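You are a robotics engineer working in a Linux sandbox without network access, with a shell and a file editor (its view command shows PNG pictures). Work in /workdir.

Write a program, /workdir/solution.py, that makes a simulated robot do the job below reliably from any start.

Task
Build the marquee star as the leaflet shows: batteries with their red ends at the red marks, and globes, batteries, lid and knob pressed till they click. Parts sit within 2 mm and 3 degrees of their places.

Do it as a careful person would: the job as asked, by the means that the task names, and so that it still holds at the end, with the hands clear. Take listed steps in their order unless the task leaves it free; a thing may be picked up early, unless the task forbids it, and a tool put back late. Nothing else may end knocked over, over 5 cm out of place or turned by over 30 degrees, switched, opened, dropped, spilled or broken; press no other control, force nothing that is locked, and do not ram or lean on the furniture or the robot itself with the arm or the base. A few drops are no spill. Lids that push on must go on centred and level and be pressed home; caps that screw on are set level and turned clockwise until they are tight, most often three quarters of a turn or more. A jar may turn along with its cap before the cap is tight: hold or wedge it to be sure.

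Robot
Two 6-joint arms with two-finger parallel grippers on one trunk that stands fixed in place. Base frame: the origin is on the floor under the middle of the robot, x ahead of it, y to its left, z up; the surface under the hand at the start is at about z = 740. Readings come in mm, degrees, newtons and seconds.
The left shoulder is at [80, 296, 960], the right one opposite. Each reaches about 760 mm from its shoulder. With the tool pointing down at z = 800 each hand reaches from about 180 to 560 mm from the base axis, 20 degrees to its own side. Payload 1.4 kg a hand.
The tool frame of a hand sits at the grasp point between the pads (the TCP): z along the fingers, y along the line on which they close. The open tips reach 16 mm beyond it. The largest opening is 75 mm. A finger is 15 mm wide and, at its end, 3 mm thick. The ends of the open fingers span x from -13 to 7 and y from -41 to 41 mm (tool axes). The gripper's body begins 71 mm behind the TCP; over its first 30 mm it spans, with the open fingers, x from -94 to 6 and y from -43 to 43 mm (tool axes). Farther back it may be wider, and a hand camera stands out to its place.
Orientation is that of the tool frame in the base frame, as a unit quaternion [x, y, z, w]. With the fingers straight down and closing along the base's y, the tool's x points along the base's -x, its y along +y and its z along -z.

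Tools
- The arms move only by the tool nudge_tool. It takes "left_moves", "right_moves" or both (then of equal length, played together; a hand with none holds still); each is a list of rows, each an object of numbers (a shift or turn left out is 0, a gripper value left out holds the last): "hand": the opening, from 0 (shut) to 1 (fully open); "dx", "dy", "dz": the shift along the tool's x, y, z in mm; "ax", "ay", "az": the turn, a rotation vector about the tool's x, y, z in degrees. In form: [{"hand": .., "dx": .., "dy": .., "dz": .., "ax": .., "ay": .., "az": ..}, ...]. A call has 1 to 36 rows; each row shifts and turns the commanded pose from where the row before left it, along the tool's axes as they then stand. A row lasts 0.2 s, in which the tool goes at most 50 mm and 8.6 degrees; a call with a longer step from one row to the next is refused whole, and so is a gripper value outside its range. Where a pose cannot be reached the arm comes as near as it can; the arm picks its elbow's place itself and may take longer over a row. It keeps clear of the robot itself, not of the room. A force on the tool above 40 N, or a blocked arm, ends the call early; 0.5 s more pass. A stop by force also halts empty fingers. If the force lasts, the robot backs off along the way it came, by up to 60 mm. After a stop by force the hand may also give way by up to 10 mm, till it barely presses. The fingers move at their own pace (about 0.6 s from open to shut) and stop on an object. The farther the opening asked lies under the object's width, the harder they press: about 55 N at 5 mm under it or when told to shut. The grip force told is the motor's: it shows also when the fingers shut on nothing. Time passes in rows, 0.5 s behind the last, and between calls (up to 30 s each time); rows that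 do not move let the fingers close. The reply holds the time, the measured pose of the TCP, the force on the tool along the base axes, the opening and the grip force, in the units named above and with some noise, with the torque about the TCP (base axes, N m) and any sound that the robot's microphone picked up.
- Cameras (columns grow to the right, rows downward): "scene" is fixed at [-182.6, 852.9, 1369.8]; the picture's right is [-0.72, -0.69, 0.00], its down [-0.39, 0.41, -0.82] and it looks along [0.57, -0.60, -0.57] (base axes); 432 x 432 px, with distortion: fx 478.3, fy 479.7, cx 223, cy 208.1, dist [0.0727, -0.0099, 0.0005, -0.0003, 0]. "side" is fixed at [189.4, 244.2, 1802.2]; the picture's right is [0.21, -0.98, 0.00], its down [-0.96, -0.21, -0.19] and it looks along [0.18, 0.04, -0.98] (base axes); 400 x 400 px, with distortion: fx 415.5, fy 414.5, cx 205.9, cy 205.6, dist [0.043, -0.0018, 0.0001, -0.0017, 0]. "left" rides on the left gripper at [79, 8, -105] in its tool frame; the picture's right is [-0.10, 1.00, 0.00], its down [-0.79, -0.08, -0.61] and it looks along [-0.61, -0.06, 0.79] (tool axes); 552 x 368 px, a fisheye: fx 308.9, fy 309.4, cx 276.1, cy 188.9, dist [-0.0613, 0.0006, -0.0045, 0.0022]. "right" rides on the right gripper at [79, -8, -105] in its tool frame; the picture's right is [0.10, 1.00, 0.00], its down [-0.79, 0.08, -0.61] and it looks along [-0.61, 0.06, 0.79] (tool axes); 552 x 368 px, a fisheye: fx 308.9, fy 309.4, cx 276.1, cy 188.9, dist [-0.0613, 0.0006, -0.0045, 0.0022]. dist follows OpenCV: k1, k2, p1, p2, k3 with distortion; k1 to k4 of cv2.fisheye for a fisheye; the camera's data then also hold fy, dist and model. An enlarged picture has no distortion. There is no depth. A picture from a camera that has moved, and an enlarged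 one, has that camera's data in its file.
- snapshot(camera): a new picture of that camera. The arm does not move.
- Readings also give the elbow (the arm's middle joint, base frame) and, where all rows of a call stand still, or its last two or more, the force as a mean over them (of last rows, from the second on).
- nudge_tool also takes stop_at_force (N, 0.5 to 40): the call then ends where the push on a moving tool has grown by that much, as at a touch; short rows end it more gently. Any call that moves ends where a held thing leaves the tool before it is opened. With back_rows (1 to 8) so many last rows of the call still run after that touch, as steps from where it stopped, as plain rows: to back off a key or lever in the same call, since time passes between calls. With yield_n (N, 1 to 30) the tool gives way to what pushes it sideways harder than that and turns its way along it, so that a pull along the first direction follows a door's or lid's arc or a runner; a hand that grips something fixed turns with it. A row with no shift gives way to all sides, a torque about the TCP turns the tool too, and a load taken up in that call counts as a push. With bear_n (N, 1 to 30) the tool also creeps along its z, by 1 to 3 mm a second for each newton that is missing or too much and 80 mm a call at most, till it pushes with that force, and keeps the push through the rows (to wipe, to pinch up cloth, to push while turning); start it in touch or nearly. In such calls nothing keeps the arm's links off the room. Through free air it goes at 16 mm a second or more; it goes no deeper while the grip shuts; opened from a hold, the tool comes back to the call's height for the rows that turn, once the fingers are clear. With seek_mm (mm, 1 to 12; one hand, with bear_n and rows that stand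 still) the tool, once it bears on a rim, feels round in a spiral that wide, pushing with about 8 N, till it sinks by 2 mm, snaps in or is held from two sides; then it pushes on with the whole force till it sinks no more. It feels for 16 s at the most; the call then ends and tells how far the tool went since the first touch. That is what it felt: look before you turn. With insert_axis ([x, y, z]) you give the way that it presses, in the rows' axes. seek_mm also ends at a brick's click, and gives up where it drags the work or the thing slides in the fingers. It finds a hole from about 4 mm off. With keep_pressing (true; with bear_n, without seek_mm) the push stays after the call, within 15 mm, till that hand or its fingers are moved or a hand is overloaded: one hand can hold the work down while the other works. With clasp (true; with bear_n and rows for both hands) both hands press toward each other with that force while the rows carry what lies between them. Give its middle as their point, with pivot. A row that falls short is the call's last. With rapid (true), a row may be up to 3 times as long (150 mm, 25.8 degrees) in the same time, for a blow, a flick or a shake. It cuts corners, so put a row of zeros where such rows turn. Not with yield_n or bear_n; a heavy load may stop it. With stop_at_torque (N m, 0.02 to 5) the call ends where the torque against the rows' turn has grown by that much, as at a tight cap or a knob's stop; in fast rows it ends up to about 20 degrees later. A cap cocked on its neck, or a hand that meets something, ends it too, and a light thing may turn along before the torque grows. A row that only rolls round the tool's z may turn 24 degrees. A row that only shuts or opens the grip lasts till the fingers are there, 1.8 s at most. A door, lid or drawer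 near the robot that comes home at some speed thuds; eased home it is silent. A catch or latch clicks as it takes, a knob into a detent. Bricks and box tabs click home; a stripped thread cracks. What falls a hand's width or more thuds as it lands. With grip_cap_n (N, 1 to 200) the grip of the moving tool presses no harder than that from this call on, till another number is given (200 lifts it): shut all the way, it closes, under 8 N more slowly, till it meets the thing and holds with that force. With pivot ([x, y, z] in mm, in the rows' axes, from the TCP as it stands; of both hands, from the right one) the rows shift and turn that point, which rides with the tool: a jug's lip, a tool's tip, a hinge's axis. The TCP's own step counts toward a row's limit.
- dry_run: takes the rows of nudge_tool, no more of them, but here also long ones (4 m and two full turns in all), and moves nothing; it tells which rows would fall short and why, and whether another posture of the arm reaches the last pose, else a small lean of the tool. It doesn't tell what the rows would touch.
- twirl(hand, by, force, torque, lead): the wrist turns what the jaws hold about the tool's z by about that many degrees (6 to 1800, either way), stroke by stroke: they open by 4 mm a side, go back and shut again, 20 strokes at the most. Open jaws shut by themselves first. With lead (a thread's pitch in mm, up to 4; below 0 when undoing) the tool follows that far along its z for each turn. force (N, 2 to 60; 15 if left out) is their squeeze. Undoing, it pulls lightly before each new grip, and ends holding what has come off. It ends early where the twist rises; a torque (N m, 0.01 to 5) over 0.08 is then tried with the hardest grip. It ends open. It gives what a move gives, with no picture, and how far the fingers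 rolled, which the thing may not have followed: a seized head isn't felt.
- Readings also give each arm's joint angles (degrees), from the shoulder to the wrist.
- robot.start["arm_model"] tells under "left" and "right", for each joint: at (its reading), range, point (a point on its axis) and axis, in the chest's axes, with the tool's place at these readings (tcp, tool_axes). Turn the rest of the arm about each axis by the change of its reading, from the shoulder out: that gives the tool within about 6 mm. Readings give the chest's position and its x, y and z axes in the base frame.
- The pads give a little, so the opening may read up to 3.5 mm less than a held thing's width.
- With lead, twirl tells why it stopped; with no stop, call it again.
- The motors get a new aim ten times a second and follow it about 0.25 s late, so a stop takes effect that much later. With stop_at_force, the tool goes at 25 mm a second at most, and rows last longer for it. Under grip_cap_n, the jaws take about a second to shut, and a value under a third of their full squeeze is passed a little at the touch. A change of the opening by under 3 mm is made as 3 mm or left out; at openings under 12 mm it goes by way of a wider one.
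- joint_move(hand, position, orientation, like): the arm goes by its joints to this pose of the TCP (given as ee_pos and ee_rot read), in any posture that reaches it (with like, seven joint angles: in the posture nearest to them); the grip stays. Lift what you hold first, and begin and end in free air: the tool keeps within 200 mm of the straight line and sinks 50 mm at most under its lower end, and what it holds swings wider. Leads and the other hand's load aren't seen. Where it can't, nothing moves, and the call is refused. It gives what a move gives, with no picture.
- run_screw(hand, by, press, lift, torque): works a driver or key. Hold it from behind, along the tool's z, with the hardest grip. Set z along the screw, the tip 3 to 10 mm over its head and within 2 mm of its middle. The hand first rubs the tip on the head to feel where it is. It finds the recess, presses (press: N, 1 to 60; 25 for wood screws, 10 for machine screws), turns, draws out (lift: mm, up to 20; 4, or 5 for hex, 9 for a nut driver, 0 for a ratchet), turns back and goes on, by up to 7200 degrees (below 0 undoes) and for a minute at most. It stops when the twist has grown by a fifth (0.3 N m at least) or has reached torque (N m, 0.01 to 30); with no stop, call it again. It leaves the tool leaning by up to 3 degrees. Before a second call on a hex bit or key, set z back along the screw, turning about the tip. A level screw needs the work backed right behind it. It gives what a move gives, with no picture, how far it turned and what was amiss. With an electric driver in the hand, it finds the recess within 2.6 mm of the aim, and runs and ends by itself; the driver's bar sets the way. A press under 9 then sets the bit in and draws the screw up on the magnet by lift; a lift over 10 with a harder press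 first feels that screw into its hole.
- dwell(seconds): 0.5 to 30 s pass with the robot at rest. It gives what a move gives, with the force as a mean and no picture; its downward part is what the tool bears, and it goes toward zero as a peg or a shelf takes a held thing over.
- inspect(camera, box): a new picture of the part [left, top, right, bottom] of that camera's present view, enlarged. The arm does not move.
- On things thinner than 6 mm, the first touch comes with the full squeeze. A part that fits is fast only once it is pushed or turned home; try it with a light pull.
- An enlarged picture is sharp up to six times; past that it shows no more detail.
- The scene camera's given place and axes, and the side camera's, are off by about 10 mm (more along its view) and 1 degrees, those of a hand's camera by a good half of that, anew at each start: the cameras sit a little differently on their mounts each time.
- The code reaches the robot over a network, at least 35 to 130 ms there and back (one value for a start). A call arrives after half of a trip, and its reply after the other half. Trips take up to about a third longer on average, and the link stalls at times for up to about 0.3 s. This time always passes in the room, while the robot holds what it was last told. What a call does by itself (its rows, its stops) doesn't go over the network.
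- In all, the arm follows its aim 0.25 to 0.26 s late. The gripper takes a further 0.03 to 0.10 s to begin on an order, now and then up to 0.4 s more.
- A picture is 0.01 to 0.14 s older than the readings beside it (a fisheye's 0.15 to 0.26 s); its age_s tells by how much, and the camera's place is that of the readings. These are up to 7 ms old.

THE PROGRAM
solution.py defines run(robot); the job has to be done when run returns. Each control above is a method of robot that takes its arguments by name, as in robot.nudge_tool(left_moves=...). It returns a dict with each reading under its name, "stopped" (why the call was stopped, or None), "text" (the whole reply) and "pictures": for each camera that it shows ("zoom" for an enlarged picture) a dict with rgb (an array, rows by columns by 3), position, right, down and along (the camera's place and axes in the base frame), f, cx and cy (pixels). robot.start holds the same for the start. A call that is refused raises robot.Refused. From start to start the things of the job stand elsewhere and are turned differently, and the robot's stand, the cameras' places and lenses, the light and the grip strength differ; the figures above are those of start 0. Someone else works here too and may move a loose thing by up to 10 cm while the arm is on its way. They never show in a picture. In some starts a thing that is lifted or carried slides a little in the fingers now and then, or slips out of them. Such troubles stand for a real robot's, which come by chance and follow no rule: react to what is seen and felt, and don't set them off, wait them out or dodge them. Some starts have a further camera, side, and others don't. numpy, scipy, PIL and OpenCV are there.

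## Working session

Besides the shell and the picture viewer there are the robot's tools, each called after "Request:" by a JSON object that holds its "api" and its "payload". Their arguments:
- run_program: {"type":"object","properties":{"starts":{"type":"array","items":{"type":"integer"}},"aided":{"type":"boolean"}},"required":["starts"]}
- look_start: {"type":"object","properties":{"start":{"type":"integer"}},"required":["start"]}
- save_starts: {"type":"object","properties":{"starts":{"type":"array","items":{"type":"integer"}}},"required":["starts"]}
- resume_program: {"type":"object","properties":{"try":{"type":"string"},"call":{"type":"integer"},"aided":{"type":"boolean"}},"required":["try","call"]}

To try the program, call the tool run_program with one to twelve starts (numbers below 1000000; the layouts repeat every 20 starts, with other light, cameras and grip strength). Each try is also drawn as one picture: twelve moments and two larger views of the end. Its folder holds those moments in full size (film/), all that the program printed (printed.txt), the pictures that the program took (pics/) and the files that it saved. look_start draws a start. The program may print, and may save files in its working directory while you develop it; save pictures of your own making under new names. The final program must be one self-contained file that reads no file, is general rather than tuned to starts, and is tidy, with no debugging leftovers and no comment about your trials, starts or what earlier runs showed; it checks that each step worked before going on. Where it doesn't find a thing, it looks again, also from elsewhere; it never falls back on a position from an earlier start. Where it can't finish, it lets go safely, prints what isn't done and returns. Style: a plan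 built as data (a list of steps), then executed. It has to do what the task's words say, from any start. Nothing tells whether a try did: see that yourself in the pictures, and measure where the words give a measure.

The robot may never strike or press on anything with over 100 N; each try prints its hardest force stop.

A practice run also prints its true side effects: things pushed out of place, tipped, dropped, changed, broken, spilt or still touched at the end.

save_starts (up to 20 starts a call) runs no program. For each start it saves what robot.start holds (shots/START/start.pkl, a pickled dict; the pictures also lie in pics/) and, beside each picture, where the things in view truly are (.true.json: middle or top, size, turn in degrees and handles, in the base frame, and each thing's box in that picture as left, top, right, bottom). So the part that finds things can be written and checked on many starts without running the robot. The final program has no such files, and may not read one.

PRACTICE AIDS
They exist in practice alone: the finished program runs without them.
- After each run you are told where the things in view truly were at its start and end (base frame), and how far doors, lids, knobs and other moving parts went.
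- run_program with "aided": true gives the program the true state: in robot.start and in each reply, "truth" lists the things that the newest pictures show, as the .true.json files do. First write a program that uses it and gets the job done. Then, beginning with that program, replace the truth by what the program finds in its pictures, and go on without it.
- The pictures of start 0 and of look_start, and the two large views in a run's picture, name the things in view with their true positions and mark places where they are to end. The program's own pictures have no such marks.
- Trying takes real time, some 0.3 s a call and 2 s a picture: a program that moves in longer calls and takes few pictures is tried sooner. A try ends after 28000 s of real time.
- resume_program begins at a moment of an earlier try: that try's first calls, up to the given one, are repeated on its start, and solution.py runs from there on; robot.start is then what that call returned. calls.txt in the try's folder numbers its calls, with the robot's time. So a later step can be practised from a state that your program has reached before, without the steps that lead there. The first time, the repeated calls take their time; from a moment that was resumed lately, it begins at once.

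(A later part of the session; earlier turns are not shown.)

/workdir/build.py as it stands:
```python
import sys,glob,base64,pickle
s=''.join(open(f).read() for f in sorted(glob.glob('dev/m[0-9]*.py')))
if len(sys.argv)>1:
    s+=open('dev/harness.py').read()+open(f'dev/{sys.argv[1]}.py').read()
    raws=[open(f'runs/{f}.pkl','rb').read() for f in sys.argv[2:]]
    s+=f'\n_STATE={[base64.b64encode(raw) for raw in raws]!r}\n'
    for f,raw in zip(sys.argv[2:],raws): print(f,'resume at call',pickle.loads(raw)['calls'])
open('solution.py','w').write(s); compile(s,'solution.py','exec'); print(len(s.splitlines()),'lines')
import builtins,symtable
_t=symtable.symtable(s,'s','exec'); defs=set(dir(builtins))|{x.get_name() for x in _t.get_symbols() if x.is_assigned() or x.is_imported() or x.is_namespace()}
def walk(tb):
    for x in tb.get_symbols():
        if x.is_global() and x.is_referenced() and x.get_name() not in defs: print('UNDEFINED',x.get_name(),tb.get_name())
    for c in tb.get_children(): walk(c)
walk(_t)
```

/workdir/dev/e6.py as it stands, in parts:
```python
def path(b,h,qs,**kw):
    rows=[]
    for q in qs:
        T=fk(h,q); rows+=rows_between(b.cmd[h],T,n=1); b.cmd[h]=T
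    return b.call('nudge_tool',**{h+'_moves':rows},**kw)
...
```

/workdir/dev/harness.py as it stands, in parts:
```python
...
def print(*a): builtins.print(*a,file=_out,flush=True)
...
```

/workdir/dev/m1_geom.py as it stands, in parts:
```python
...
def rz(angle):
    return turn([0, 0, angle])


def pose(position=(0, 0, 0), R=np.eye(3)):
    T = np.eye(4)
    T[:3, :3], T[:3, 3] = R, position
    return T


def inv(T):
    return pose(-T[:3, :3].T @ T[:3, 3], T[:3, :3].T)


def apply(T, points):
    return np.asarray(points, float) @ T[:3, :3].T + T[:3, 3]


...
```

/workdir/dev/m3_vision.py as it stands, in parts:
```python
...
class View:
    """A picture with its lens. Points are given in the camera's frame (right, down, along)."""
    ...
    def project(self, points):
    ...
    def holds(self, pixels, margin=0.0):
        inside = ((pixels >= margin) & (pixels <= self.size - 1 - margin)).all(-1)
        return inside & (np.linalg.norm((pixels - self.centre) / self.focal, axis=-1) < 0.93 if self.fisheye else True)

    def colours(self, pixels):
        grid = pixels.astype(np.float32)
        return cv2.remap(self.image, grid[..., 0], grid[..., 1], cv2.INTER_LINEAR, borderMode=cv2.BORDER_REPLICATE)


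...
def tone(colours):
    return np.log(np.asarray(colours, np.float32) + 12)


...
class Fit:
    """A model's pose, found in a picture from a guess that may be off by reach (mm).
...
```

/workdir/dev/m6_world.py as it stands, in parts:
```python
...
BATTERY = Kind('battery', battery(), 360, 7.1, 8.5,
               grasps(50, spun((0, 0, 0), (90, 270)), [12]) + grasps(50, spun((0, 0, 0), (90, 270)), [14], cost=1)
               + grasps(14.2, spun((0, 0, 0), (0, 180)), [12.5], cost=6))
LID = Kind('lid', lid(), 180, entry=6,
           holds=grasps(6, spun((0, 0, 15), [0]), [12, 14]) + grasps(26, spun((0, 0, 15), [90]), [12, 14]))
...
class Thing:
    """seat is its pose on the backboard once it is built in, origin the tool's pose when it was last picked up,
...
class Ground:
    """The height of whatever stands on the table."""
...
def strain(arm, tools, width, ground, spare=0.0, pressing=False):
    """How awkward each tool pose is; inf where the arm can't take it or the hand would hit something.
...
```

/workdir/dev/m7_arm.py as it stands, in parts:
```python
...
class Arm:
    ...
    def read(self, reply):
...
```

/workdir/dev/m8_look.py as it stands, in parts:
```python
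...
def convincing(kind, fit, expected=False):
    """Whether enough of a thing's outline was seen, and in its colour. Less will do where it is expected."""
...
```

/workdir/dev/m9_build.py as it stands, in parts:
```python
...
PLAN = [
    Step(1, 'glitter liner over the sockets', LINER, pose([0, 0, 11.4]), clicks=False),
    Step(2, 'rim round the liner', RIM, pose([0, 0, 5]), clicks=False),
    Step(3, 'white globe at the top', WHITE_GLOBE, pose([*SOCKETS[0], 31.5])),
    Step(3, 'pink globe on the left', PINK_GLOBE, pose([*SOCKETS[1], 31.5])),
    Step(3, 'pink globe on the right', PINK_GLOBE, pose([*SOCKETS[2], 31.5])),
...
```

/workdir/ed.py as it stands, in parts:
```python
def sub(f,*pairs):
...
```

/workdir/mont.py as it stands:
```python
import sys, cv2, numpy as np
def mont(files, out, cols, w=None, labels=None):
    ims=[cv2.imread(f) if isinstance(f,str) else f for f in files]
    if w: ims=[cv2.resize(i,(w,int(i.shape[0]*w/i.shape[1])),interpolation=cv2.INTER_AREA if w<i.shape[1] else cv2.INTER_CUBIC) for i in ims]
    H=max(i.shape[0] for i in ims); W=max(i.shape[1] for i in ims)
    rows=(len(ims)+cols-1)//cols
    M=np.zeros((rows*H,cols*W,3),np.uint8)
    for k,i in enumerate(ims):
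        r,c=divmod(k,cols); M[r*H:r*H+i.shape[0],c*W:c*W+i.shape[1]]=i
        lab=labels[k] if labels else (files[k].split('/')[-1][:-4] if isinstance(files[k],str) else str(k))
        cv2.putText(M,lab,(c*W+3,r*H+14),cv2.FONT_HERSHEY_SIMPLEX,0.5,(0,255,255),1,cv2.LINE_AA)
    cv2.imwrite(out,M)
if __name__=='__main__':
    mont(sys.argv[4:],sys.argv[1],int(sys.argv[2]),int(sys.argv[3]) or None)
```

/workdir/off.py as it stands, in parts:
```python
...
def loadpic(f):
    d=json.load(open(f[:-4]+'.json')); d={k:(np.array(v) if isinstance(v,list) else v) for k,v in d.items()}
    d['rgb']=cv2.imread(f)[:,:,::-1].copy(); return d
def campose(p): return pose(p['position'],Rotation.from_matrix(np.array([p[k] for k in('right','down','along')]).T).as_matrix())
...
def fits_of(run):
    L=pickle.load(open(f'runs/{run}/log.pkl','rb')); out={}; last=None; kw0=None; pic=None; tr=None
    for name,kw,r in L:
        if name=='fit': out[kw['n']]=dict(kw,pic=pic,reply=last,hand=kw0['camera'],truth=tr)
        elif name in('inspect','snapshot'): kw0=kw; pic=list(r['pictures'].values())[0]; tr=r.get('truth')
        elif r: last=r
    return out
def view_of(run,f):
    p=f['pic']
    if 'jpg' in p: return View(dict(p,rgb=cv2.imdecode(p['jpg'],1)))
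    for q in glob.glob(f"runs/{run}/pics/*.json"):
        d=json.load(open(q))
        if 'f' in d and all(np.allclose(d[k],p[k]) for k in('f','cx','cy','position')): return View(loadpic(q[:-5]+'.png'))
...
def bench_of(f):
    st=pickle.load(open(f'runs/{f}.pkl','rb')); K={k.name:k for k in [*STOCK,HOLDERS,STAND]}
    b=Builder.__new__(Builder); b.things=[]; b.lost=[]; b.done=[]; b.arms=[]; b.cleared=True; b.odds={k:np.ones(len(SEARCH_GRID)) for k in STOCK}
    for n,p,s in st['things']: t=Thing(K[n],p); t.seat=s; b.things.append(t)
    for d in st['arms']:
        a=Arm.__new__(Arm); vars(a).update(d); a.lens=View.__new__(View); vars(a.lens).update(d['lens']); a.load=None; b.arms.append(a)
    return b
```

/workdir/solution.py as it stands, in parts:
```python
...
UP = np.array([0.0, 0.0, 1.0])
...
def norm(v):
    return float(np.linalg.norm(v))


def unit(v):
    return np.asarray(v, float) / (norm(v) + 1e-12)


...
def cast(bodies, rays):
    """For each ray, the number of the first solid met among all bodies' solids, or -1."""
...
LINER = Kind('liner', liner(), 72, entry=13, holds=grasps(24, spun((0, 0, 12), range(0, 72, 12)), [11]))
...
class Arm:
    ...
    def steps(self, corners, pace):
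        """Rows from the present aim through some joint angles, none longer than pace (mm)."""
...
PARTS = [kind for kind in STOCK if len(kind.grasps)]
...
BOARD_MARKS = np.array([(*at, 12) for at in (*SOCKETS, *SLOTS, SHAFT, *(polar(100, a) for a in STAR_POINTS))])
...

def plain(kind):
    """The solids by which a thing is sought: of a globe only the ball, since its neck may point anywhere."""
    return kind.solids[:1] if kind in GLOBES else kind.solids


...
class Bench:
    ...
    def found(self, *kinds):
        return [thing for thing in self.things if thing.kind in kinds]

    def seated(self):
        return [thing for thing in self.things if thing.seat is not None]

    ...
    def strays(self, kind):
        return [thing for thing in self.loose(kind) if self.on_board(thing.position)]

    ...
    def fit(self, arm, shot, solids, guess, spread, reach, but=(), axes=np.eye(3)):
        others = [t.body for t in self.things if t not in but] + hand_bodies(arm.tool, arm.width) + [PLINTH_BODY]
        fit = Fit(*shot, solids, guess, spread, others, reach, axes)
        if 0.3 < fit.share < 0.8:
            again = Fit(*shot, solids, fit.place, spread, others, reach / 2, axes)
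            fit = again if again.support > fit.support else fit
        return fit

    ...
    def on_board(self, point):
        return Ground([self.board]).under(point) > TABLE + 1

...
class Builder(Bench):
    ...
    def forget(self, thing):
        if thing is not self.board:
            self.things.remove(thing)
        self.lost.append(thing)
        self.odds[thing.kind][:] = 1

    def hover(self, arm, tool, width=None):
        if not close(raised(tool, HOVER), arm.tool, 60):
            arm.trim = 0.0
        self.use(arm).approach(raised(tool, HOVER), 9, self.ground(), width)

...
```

View /workdir/runs/039_start404/film.png

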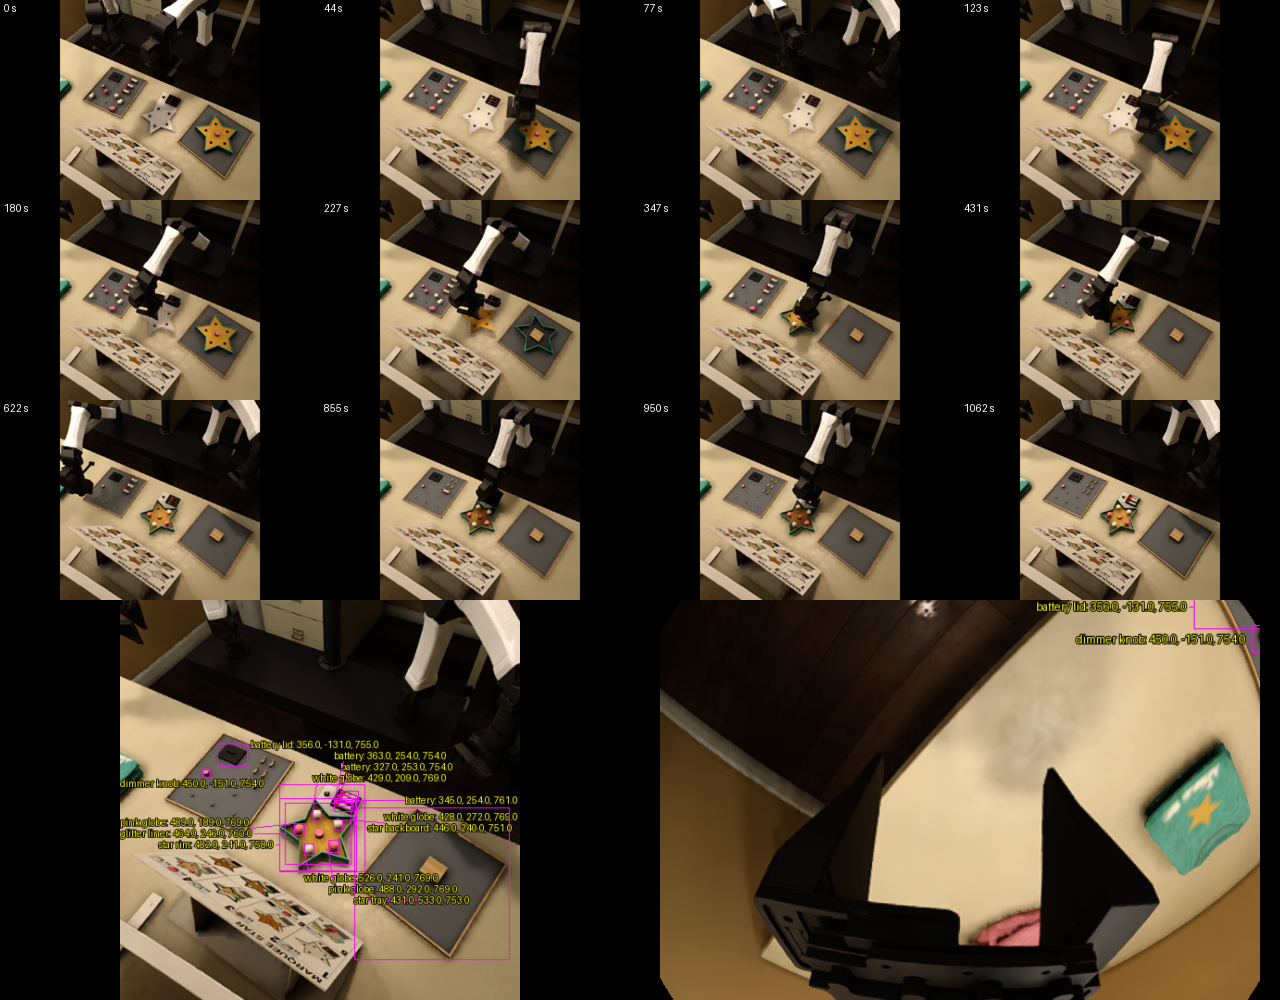

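```bash
cd /workdir && P=runs/039_start404/pics; python3 mont.py v/a.png 7 182 $(ls $P/0[5-9]*.png $P/10[0-5]*.png | head -42); head -c 600 runs/039_start404/calls.txt; cat $P/064_zoom.json | head -c 900; sed -n 1,80p off.py
```

```text
1 0.1 s snapshot
2 1.2 s inspect
3 5.5 s nudge_tool
4 9.7 s nudge_tool
5 9.8 s inspect
6 16.7 s nudge_tool
7 16.7 s inspect
8 17.6 s inspect
9 22.8 s nudge_tool
10 22.9 s inspect
11 23.5 s inspect
12 31.8 s nudge_tool
13 31.8 s inspect
14 38.6 s nudge_tool
15 38.6 s inspect
16 44.1 s nudge_tool
17 44.1 s inspect
18 47.9 s nudge_tool
19 54.5 s nudge_tool
20 54.6 s inspect
21 63.2 s nudge_tool
22 63.2 s inspect
23 64.2 s inspect
24 71.2 s nudge_tool
25 71.3 s inspect
26 72.3 s inspect
27 77.0 s nudge_tool
28 77.1 s inspect
29 78.0 s inspect
30 83.7 s nudge_tool
31 83.8 s inspect
32 88.7 s nudge_{"position": [368.2, 451.6, 968.7], "right": [0.4606, 0.8876, -0.0009], "down": [0.8104, -0.4202, 0.4084], "along": [0.3621, -0.1888, -0.9128], "f": 385.6, "cx": 5.8, "cy": 443.9, "age_s": 0.185}import json,glob,pickle,os,time,sys
for f in sorted(glob.glob('dev/m[0-9]*.py')): exec(compile(open(f).read(),f,'exec'))
from mont import mont
np.set_printoptions(precision=2, suppress=True, linewidth=200)
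if os.path.exists('v/a.png'): os.remove('v/a.png')
def loadpic(f):
    d=json.load(open(f[:-4]+'.json')); d={k:(np.array(v) if isinstance(v,list) else v) for k,v in d.items()}
    d['rgb']=cv2.imread(f)[:,:,::-1].copy(); return d
def campose(p): return pose(p['position'],Rotation.from_matrix(np.array([p[k] for k in('right','down','along')]).T).as_matrix())
def rd(r,h): return pose(r[h+'_ee_pos'],Rotation.from_quat(r[h+'_ee_rot']).as_matrix())
def gam(im,g=0.5): return (255*(im/255.)**g).astype(np.uint8)
def draw(view,camera,fits,s=1.0,g=0.7):
    im=cv2.resize(gam(view.image,g)[:,:,::-1],None,fx=s,fy=s,interpolation=cv2.INTER_CUBIC)
    for f in fits:
        if f.length:
            for u,ok in zip(view.project(apply(inv(camera)@f.place,f.outline.points)),f.good): cv2.circle(im,tuple(np.int32((u+.5)*s*8-4)),6,(0,255,0) if ok else (0,0,255),-1,cv2.LINE_AA,3)
    return im
def truth(s):
    th={}
    for f in glob.glob(f'shots/{s}/pics/*.true.json'):
        for x in json.load(open(f))['things']: th[(x['name'],tuple(x['centre']))]=x
    return list(th.values())
def true_things(s,tr=None):
    out=[]
    for t in tr or truth(s):
        c=np.array(t['centre']); R=rz(t['yaw']); n=t['name']; foot=t['foot_top_z'][0]
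        at=lambda k,off,z: out.append(Thing(k,pose([*(c+R@[*off,0])[:2],z],R)))
        if n=='star backboard': at(BOARD,(0,25.85),740)
        elif n=='globe tray': at(TRAY,(0,0),740); at(HOLDERS,(0,0),740)
        elif n=='star tray': at(TRAY,(0,0),740)
        elif n=='glitter liner': at(LINER,(0,-9.5),c[2]-9.5)
        elif n=='star rim': at(RIM,(0,-10.3),c[2]-13)
        elif n=='battery': at(BATTERY,(0,0),c[2])
        elif n=='battery lid': at(LID,(0,0),foot)
        elif n=='dimmer knob': at(KNOB,(0,0),foot)
        elif n=='marquee leaflet': at(LEAFLET,(0,-96),740)
        elif 'shirt' in n: at(SHIRT,(0,0),740)
        elif 'globe' in n:
            R=R@ry(t['tilt']); out.append(Thing(PINK_GLOBE if 'pink' in n else WHITE_GLOBE,pose(c+R@[0,0,2.6],R)))
    return out

def read_joints(name,reply):
    angles = np.delete(reply[f'{name}_joint angles'], 2)
    J, miss = jacobian(name, angles), reply[f'{name}_ee_pos'] - tool_at(name, angles)[:3, 3]
    return angles + J.T @ np.linalg.solve(J @ J.T + 11 * np.eye(3), miss)
def fits_of(run):
    L=pickle.load(open(f'runs/{run}/log.pkl','rb')); out={}; last=None; kw0=None; pic=None; tr=None
    for name,kw,r in L:
        if name=='fit': out[kw['n']]=dict(kw,pic=pic,reply=last,hand=kw0['camera'],truth=tr)
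        elif name in('inspect','snapshot'): kw0=kw; pic=list(r['pictures'].values())[0]; tr=r.get('truth')
        elif r: last=r
    return out
def view_of(run,f):
    p=f['pic']
    if 'jpg' in p: return View(dict(p,rgb=cv2.imdecode(p['jpg'],1)))
    for q in glob.glob(f"runs/{run}/pics/*.json"):
        d=json.load(open(q))
        if 'f' in d and all(np.allclose(d[k],p[k]) for k in('f','cx','cy','position')): return View(loadpic(q[:-5]+'.png'))
def note(*a,**k): pass
def bench_of(f):
    st=pickle.load(open(f'runs/{f}.pkl','rb')); K={k.name:k for k in [*STOCK,HOLDERS,STAND]}
    b=Builder.__new__(Builder); b.things=[]; b.lost=[]; b.done=[]; b.arms=[]; b.cleared=True; b.odds={k:np.ones(len(SEARCH_GRID)) for k in STOCK}
    for n,p,s in st['things']: t=Thing(K[n],p); t.seat=s; b.things.append(t)
    for d in st['arms']:
        a=Arm.__new__(Arm); vars(a).update(d); a.lens=View.__new__(View); vars(a.lens).update(d['lens']); a.load=None; b.arms.append(a)
    return b
```

View /workdir/v/a.png

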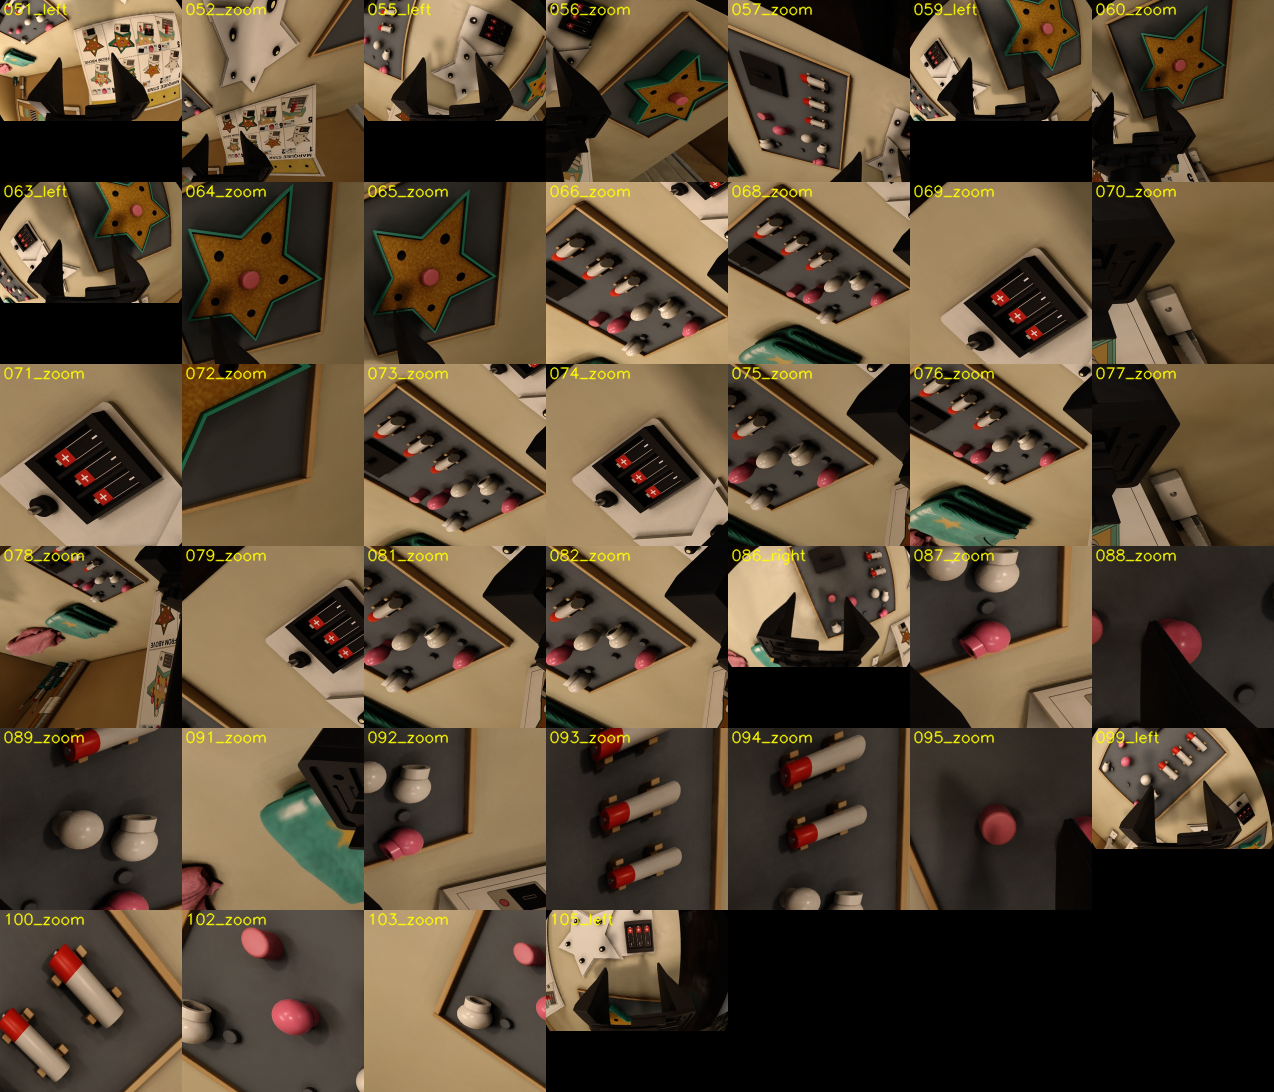

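```bash
cd /workdir && cat > lb.py <<'EOF'
exec(open('off.py').read())
def redness(shot, place):
    view, camera = shot
    face = np.mgrid[-28:29:2, -22:23:2, 8:9].reshape(3, -1).T
    tones = tone(view.colours(view.project(apply(inv(camera) @ place, face))[None])[0])
    return [(tones[:, 0] - tones[:, 1] > t).mean() for t in (0.5,0.8,1.0)]
board=pose([446+25.85,241,740],rz(-90))
for n in ('069','071','074','079'):
    p=loadpic(f'runs/039_start404/pics/{n}_zoom.png'); shot=(View(p),campose(p)); best=None
    for dx,dy in itertools.product(range(-24,25,8),repeat=2):
        f=Fit(*shot,LID.solids,board@pose([-14+dx,-127+dy,7.6]),[4,4,2,1,1,10],[],4)
        if best is None or f.support>best.support: best=f
    print(n,'share %.2f length %.0f hue %.2f'%(best.share,best.length,best.hue_miss),convincing(LID,best),(inv(board)@best.place)[:3,3],redness(shot,best.place))
# the program's planner with a lid believed to lie in the box
b=bench_of('037_start215/c8') if os.path.exists('runs/037_start215/c8.pkl') else None
print(b and [t.kind.name for t in b.things])
if b:
    st=PLAN[7]; b.things=[t for t in b.things if t.kind is not BATTERY and t.kind is not LID]
    for z in (None,7.6,12.8):
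        extra=[] if z is None else [Thing(LID,b.board.place@pose([-14,-127,z]))]
        g=Ground(b.things+extra); out=[]
        for st in PLAN[7:10]:
            tools=(b.board.place@st.seat@BATTERY.twins[:,None]@BATTERY.pushes).reshape(-1,4,4)
            out.append((st.title,min(strain(a,tools,0,g,0,True).min() for a in b.arms).round(1)))
        print(z,out)
EOF
python3 lb.py; ls runs/037_start215 | head -30 | tr '\n' ' '; grep -n "def fit\b\|def fit(\|def taken\|def confirm\|def carry_out" dev/*.py
```

```text
069 share 0.96 length 224 hue 0.17 True [  -6.32 -117.64    3.16] [np.float64(0.1424287856071964), np.float64(0.12743628185907047), np.float64(0.1184407796101949)]
071 share 0.96 length 225 hue 0.16 True [  -6.26 -117.64    3.1 ] [np.float64(0.14842578710644677), np.float64(0.12743628185907047), np.float64(0.12293853073463268)]
074 share 0.97 length 223 hue 0.17 True [  -6.44 -117.61    3.27] [np.float64(0.13943028485757122), np.float64(0.12893553223388307), np.float64(0.11694152923538231)]
079 share 0.95 length 160 hue 0.19 True [  -6.04 -117.67    2.78] [np.float64(0.136431784107946), np.float64(0.12743628185907047), np.float64(0.11544227886056972)]
['backboard', 'leaflet', 'tray', 'tray', 'liner', 'rim', 'battery', 'lid', 'pink globe', 'pink globe', 'white globe', 'white globe', 'knob', 'battery', 'battery', 'holders', 'stand', 'white globe']
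None [('middle battery', np.float64(0.1)), ('upper battery', np.float64(0.1)), ('lower battery', np.float64(0.1))]
7.6 [('middle battery', np.float64(inf)), ('upper battery', np.float64(0.1)), ('lower battery', np.float64(0.2))]
12.8 [('middle battery', np.float64(inf)), ('upper battery', np.float64(1.0)), ('lower battery', np.float64(2.3))]
c0.pkl c1.pkl c10.pkl c11.pkl c12.pkl c2.pkl c3.pkl c4.pkl c5.pkl c6.pkl c7.pkl c8.pkl c9.pkl calls.txt f001.jpg f002.jpg f003.jpg f004.jpg f005.jpg f006.jpg f007.jpg f008.jpg f009.jpg f010.jpg f011.jpg f012.jpg f013.jpg f014.jpg f015.jpg f016.jpg dev/m8_look.py:145:    def fit(self, arm, shot, solids, guess, spread, reach, but=(), axes=np.eye(3)):
dev/m8_look.py:220:    def taken(self, kind, place, camera):
dev/m8_look.py:250:    def confirm(self, arm, kind, place):
dev/m9_build.py:407:    def carry_out(self, steps):
```

```bash
cd /workdir && sed -n 145,153p dev/m8_look.py; sed -n 220,272p dev/m8_look.py; sed -n 407,430p dev/m9_build.py; cat ed.py
```

```text
    def fit(self, arm, shot, solids, guess, spread, reach, but=(), axes=np.eye(3)):
        others = [t.body for t in self.things if t not in but] + hand_bodies(arm.tool, arm.width) + [PLINTH_BODY]
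        fit = Fit(*shot, solids, guess, spread, others, reach, axes)
        if 0.3 < fit.share < 0.8:
            again = Fit(*shot, solids, fit.place, spread, others, reach / 2, axes)
            fit = again if again.support > fit.support else fit
        return fit

    def fit_globe(self, arm, shot, kind, guess, reach, but):
    def taken(self, kind, place, camera):
        """Whether something known already accounts for what is seen at a place."""
        if not kind.small:
            rivals = self.found(kind, *SUPPORTS) if kind in (*SUPPORTS, SHIRT) else self.found(kind)
            return any(norm(t.position - place[:3, 3]) < 170 for t in rivals)
        rivals = [t for t in self.things if t.kind.small or t.kind in (LEAFLET, SHIRT)]
        bodies = [(t.kind.solids, shifted(t.place, -camera[:3, 3])) for t in rivals]
        marks = [t.position for t in self.things if t.kind.small or t.kind is LINER]
        marks += [] if self.seated() else list(apply(self.board.place, BOARD_MARKS[:9]))
        middle = apply(place, [0, 0, 0 if kind.rest else 8])
        return (cast(bodies, unit(middle - camera[:3, 3])[None])[0] >= 0
                or min(norm((mark - middle)[:2]) for mark in marks) < 13)

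    def examine(self, arm, wanted):
        """Take a picture, and check on an enlarged one whatever looks like a thing that is still missing."""
        shot = arm.picture()
        for kind in self.missing(wanted):
            reach, solids = np.clip(kind.radius / 5, 5, 22), plain(kind)
            height = 12 if kind is BOARD and not arm.sightings else 3
            fits = [self.fit(arm, shot, solids, place, [reach, reach, height, height / 4, height / 4, 10], reach)
                    for place in self.candidates(arm, shot, kind) if not self.taken(kind, place, shot[1])]
            tried = []
            for rough in sorted(fits, key=lambda fit: -fit.support):
                at = rough.place[:3, 3]
                if (rough.share > (0.35 if kind is SHIRT else 0.5) and rough.length > 1.5 * kind.radius
                        and rough.hue_miss < 0.5 and len(tried) < 3 and self.missing([kind])
                        and all(norm(at - other) > 10 for other in tried) and not self.taken(kind, rough.place, shot[1])
                        and not self.confirm(arm, kind, rough.place)):
                    tried.append(at)

    def confirm(self, arm, kind, place):
        """A part that is half hidden or barely stands out is not taken for found, but calls for another look.

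        Off the trays the lid must stand out well, since dark floor beyond the table's edge can look like it.
        """
        shot = arm.picture(around(apply(place, kind.points[kind.points[:, 2] < 100]), 14))
        if kind not in FIXTURES:
            place = self.rested(kind, place @ pose(R=ry(90 * (kind in GLOBES))), shot[1])
        guesses = place @ LOOKALIKES.get(kind, np.eye(4)[None])
        fit = max((self.fit_resting(arm, shot, kind, guess, np.clip(kind.radius / 10, 4, 14)) for guess in guesses),
                  key=lambda fit: fit.support)
        plausible = kind is not LID or fit.share > 0.86 or self.on_tray(fit.place[:3, 3])
        good = plausible and convincing(kind, fit)
        good = good and not (kind.small and covered(arm, apply(fit.place, kind.points)) > 0.2)
        note(f'confirm {kind.name} {good} share {fit.share:.2f} length {fit.length:.0f} hue {fit.hue_miss:.2f} at {fit.place[:3, 3]}', fit=fit)
        if good:
            self.things.append(Thing(kind, self.rested(kind, fit.place, shot[1])))
            self.things[-1].necks = fit.necks
        elif plausible and kind.small and fit.share > 0.66 and fit.hue_miss < 0.3:
            self.odds[kind][np.linalg.norm(SEARCH_GRID - fit.place[:3, 3], axis=1).argmin()] += 15
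        return good

    def search(self, wanted, middles, spread, looks):
    def carry_out(self, steps):
        """Do one of some steps whose order is free, and give it. After trouble the next one has its turn, but
        a part that has strayed onto the backboard comes first."""
        count = len(self.done)
        for _ in range(24):
            try:
                self.clear_hands()
                self.find_lost()
                steps.sort(key=lambda step: (not self.lodged(step), not self.strays(step.kind)))
                self.advance(steps[0])
            except Trouble as trouble:
                print(f'{steps[0].title}: {trouble}')
                steps = steps[1:] + steps[:1]
            if len(self.done) > count:
                return self.done[-1]
        raise Trouble('it takes too many tries')

    def withdraw(self):
        self.clear_hands()
        self.use(None)


def persist(title, action):
    """Try something up to three times, and tell whether it worked."""
def sub(f,*pairs):
    import glob
    f=glob.glob(f'dev/{f}*.py')[0] if not f.endswith('.py') else f
    s=open(f).read()
    for a,b in zip(pairs[::2],pairs[1::2]):
        assert a in s,(f,a)
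        s=s.replace(a,b)
    open(f,'w').write(s)
```

```bash
cd /workdir && cat > lb2.py <<'EOF'
exec(open('off.py').read())
F=fits_of('037_start215'); k=max(F); print({a:(type(b).__name__) for a,b in F[k].items()})
EOF
python3 lb2.py; grep -n "def note" -A32 dev/*.py | head -60; grep -h "lid" runs/037_start215/out.txt | cut -c1-150 | head -20
```

```text
{'n': 'int', 'text': 'str', 'camera': 'ndarray', 'place': 'ndarray', 'call': 'int', 'pic': 'dict', 'reply': 'dict', 'hand': 'str', 'truth': 'list'}
dev/harness.py:9:def note(text, fit=None):
dev/harness.py-10-    tag=''
dev/harness.py-11-    if fit is not None and fit.length:
dev/harness.py-12-        view,camera=fit.shot; _n[0]+=1; tag=f' [f{_n[0]:03d}]'
dev/harness.py-13-        im=(255*(view.image/255.)**0.7).astype(np.uint8)[:,:,::-1].copy()
dev/harness.py-14-        for u,ok in zip(view.project(apply(inv(camera)@fit.place,fit.outline.points)),fit.good): cv2.circle(im,tuple(np.int32((u+.5)*8-4)),7,(0,255,0) if ok else (0,0,255),-1,cv2.LINE_AA,3)
dev/harness.py-15-        cv2.putText(im,text[:60],(3,im.shape[0]-6),cv2.FONT_HERSHEY_SIMPLEX,0.5,(0,255,255),1,cv2.LINE_AA)
dev/harness.py-16-        cv2.imwrite(f'f{_n[0]:03d}.jpg',im,[cv2.IMWRITE_JPEG_QUALITY,85])
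dev/harness.py-17-        _log.append(('fit',dict(n=_n[0],text=text,camera=camera,place=fit.place,call=_calls[0]),None))
dev/harness.py-18-    print(f'{_calls[0]:4d} {_t[0]:6.1f} {text}{tag}')
dev/harness.py-19-_calls=[0]
dev/harness.py-20-def describe(fit, guess):
dev/harness.py-21-    return f'share {fit.share:.2f} length {fit.length:.0f} off {untwist(inv(guess) @ fit.place)}'
dev/harness.py-22-class _Spy:
dev/harness.py-23-    def __init__(s,r): s._r=r; s.start=r.start; s.Refused=r.Refused
dev/harness.py-24-    def __getattr__(s,name):
dev/harness.py-25-        def f(**kw):
dev/harness.py-26-            r=getattr(s._r,name)(**kw); _calls[0]+=1; _t[0]=r.get('time_s',_t[0])
dev/harness.py-27-            _log.append((name,kw,{k:(v if k!='pictures' else {a:{c:d for c,d in b.items() if c!='rgb'}|dict(jpg=cv2.imencode('.jpg',b['rgb'],[cv2.IMWRITE_JPEG_QUALITY,95,cv2.IMWRITE_JPEG_SAMPLING_FACTOR,cv2.IMWRITE_JPEG_SAMPLING_FACTOR_444])[1]) for a,b in v.items()}) for k,v in r.items()}))
dev/harness.py-28-            odd=[l for l in r['text'].split('\n') if not l.startswith(('time_s','left_','right_','chest','left j','right j')) and 'of its own' not in l]
dev/harness.py-29-            odd=[l for l in odd if not l.startswith(('truth','stops so far'))]
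dev/harness.py-30-            if odd and name=='nudge_tool': note('REPLY '+' / '.join(odd))
dev/harness.py-31-            return r
dev/harness.py-32-        return f
dev/harness.py-33-_KINDS={k.name:k for k in [*STOCK,HOLDERS,STAND]}
dev/harness.py-34-def dump(bench,name='state'):
dev/harness.py-35-    bench.arms[0].robot.dwell(seconds=0.5)
dev/harness.py-36-    arms=[{k:v for k,v in vars(a).items() if k not in('robot','load','lens')}|dict(lens=vars(a.lens)|dict(image=None),load=a.load and (bench.things.index(a.load[0]),a.load[1])) for a in bench.arms]
dev/harness.py-37-    pickle.dump(dict(things=[(t.kind.name,t.place,t.seat) for t in bench.things],arms=arms,calls=_calls[0]),open(name+'.pkl','wb'))
dev/harness.py-38-    note(f'CHECKPOINT {name}')
dev/harness.py-39-def restore(robot):
dev/harness.py-40-    import base64
dev/harness.py-41-    sts=[pickle.loads(base64.b64decode(x)) for x in _STATE]; S=robot.start
  50  123.6 look from left [416.82 432.76 853.65] for ['liner', 'rim', 'battery', 'lid', 'pink globe', 'white globe', 'knob']
  57  123.6 confirm lid False share 0.69 length 181 hue 0.45 at [335.44 477.96 745.33] [f029]
  62  141.3 look from right [ 413.25 -168.58  853.31] for ['battery', 'lid', 'pink globe', 'white globe', 'knob']
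  68  141.3 confirm lid True share 0.82 length 233 hue 0.10 at [ 361.76 -183.45  748.62] [f037]
lid [ 361.45 -184.07  746.  ] yaw 92 axis [ 0.05 -0.01  1.  ]
 463 1180.2 LEG battery lid: right cost 2.3 last True w 6 take [ 362.98 -191.28  773.02] z [-0.06  0.51 -0.86] put [349.82 137.65 783.96] z [-0.    0.
 466 1190.5 sight lid share 0.88 length 156 off [ 2.66  1.28 -1.59 -2.56  0.12  0.14] at [ 360.02 -181.43  744.5 ] axis [ 0.   -0.01  1.  ] error 1.5 
 472 1204.0 held lid share 0.98 length 165 off [-0.08  0.03  0.01 -0.18 -0.2   0.43] in tool [ 8.25  0.06 27.46] [f141]
 476 1213.7 held lid share 0.89 length 139 off [-0.06 -0.03  0.04 -0.05  0.07  0.05] in tool [ 8.28  0.03 27.4 ] [f142]
 482 1225.7 DONE 10 battery lid
```

```bash
cd /workdir && cat > lb2.py <<'EOF'
exec(open('off.py').read())
def redness(shot, place):
    view, camera = shot
    face = np.mgrid[-28:29:2, -22:23:2, 8:9].reshape(3, -1).T
    tones = tone(view.colours(view.project(apply(inv(camera) @ place, face))[None])[0])
    return (tones[:, 0] - tones[:, 1] > 0.7).mean()
lid=[];box=[];rej=[]
for d in sorted(glob.glob('runs/03[1357]_start*')):
    if not os.path.exists(d+'/log.pkl'): continue
    run=d[5:]; F=fits_of(run); done_lid=False
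    for n,f in F.items():
        t=f['text']
        if ' lid' in t and 'False' not in t:
            lid.append((redness((view_of(run,f),f['camera']),f['place']),run,n,t[:30]))
        if t.startswith('held lid'): done_lid=True
        if t.startswith('board share') and not done_lid and n%3==0:
            v=view_of(run,f); P=f['place']@pose([-14,-127,7.6])
            if v.holds(v.project(apply(inv(f['camera'])@P,LID.points)),2).all():
                box.append((redness((v,f['camera']),P),run,n))
print(len(lid),[ (round(a[0],3),*a[1:]) for a in sorted(lid)[-6:]])
b=np.array([a[0] for a in box]); print(len(b),np.percentile(b,[0,2,5,10,25,50,100])); print([(round(a[0],3),*a[1:]) for a in sorted(box)[:8]])
mont([f'runs/{a[1]}/f{a[2]:03d}.jpg' for a in sorted(box)[:8]+sorted(box)[len(box)//12:][:4]],'v/a.png',6,210)
EOF
python3 lb2.py
```

```text
104 [(np.float64(0.0), '037_start225', 133, 'held lid share 0.99 length 134'), (np.float64(0.0), '037_start225', 134, 'held lid share 0.99 length 133'), (np.float64(0.0), '037_start231', 76, 'confirm lid True share 1.00 le'), (np.float64(0.0), '037_start231', 163, 'sight lid share 1.00 length 15'), (np.float64(0.0), '037_start231', 165, 'held lid share 0.96 length 179'), (np.float64(0.0), '037_start231', 166, 'held lid share 0.72 length 176')]
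102 [0.   0.   0.   0.05 0.09 0.15 0.24]
[(np.float64(0.0), '033_start16', 126), (np.float64(0.0), '035_start210', 108), (np.float64(0.0), '037_start214', 144), (np.float64(0.0), '037_start216', 99), (np.float64(0.0), '037_start218', 183), (np.float64(0.0), '037_start219', 51), (np.float64(0.0), '037_start219', 57), (np.float64(0.0), '037_start219', 123)]
```

View /workdir/v/a.png

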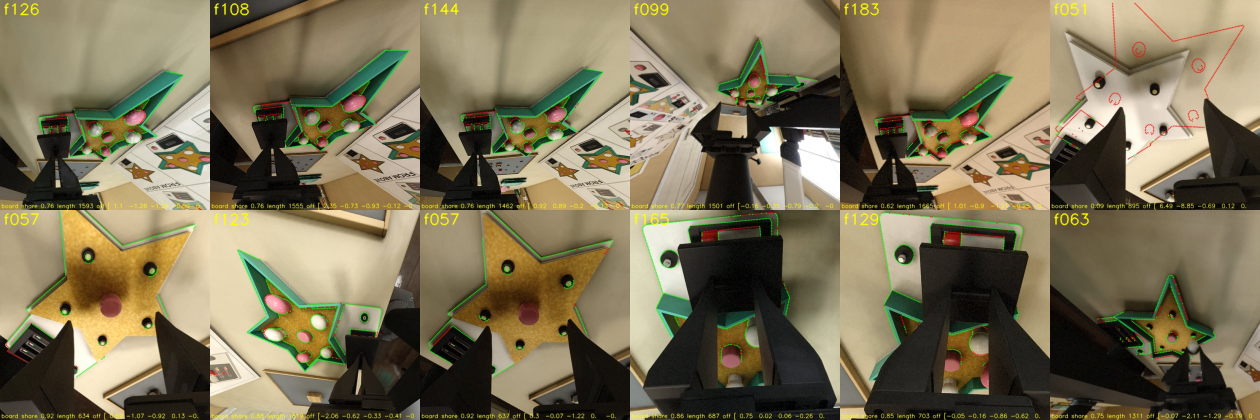

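```bash
cd /workdir && python3 - <<'EOF'
exec(open('ed.py').read())
sub('m8','''            fit = again if again.support > fit.support else fit
        return fit
''','''            fit = again if again.support > fit.support else fit
        if solids is LID.solids and shows_red(*shot, fit.place) and self.on_board(fit.place[:3, 3]):
            fit.share, fit.support = 0.0, -np.inf
        return fit
''',
'''def plain(kind):''','''def shows_red(view, camera, place):
    """The open battery box has the outline of its lid, but red shows in it."""
    face = np.mgrid[-28:29:2, -22:23:2, 8:9].reshape(3, -1).T
    red, green, _ = tone(view.colours(view.project(apply(inv(camera) @ place, face))[None])[0]).T
    return (red - green > 0.7).mean() > 0.01


def plain(kind):''',
'''        marks = [t.position for t in self.things if t.kind.small or t.kind is LINER]
        marks += [] if self.seated() else list(apply(self.board.place, BOARD_MARKS[:9]))
        middle = apply(place, [0, 0, 0 if kind.rest else 8])
        return (cast(bodies, unit(middle - camera[:3, 3])[None])[0] >= 0
                or min(norm((mark - middle)[:2]) for mark in marks) < 13)
''','''        marks = [t.position + 10 * UP for t in self.found(LINER)]
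        marks += [] if self.seated() else list(apply(self.board.place, BOARD_MARKS[:9]))
        middle = apply(place, [0, 0, 0 if kind.rest else 8])
        line = unit(middle - camera[:3, 3])
        return (cast(bodies, line[None])[0] >= 0 or any(norm(np.cross(mark - middle, line)) < 13 for mark in marks)
                or any(t.kind.small and norm((t.position - middle)[:2]) < 13 for t in rivals))
''')
sub('m9','''                steps = steps[1:] + steps[:1]
''','''                steps = steps[1:] + steps[:1]
                self.doubt([kind for kind in PARTS if all(kind is not step.kind for step in steps)])
''','''    def hover(self, arm, tool, width=None):''','''    def doubt(self, kinds):
        """A part that seems to lie on the backboard before its turn may not be there at all."""
        for part in [part for kind in kinds for part in self.strays(kind)]:
            self.forget(part)

    def hover(self, arm, tool, width=None):''')
EOF
python3 build.py x1 && python3 -c "import ast;ast.parse(open('solution.py').read())" && P=runs/039_start423/pics && ls $P | grep png | wc -l && ls $P | grep "_left.png\|_right.png" | tr '\n' ' '
```

```text
2127 lines
229
000_left.png 000_right.png 001_left.png 050_left.png 054_left.png 059_left.png 066_right.png 069_right.png 086_left.png 096_right.png 100_left.png 106_left.png 114_right.png 121_left.png 126_left.png 133_right.png 137_right.png 408_left.png 413_left.png 419_right.png 424_right.png 431_left.png 436_left.png 439_left.png 445_right.png 451_left.png 457_right.png 463_left.png 466_right.png 469_left.png 475_right.png 481_left.png 488_right.png 
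```

```bash
cd /workdir && P=runs/039_start423/pics; python3 mont.py v/a.png 7 182 $(ls $P/4[0-9]*.png | sed -n 2,50p)
```

```text
(no output)
```

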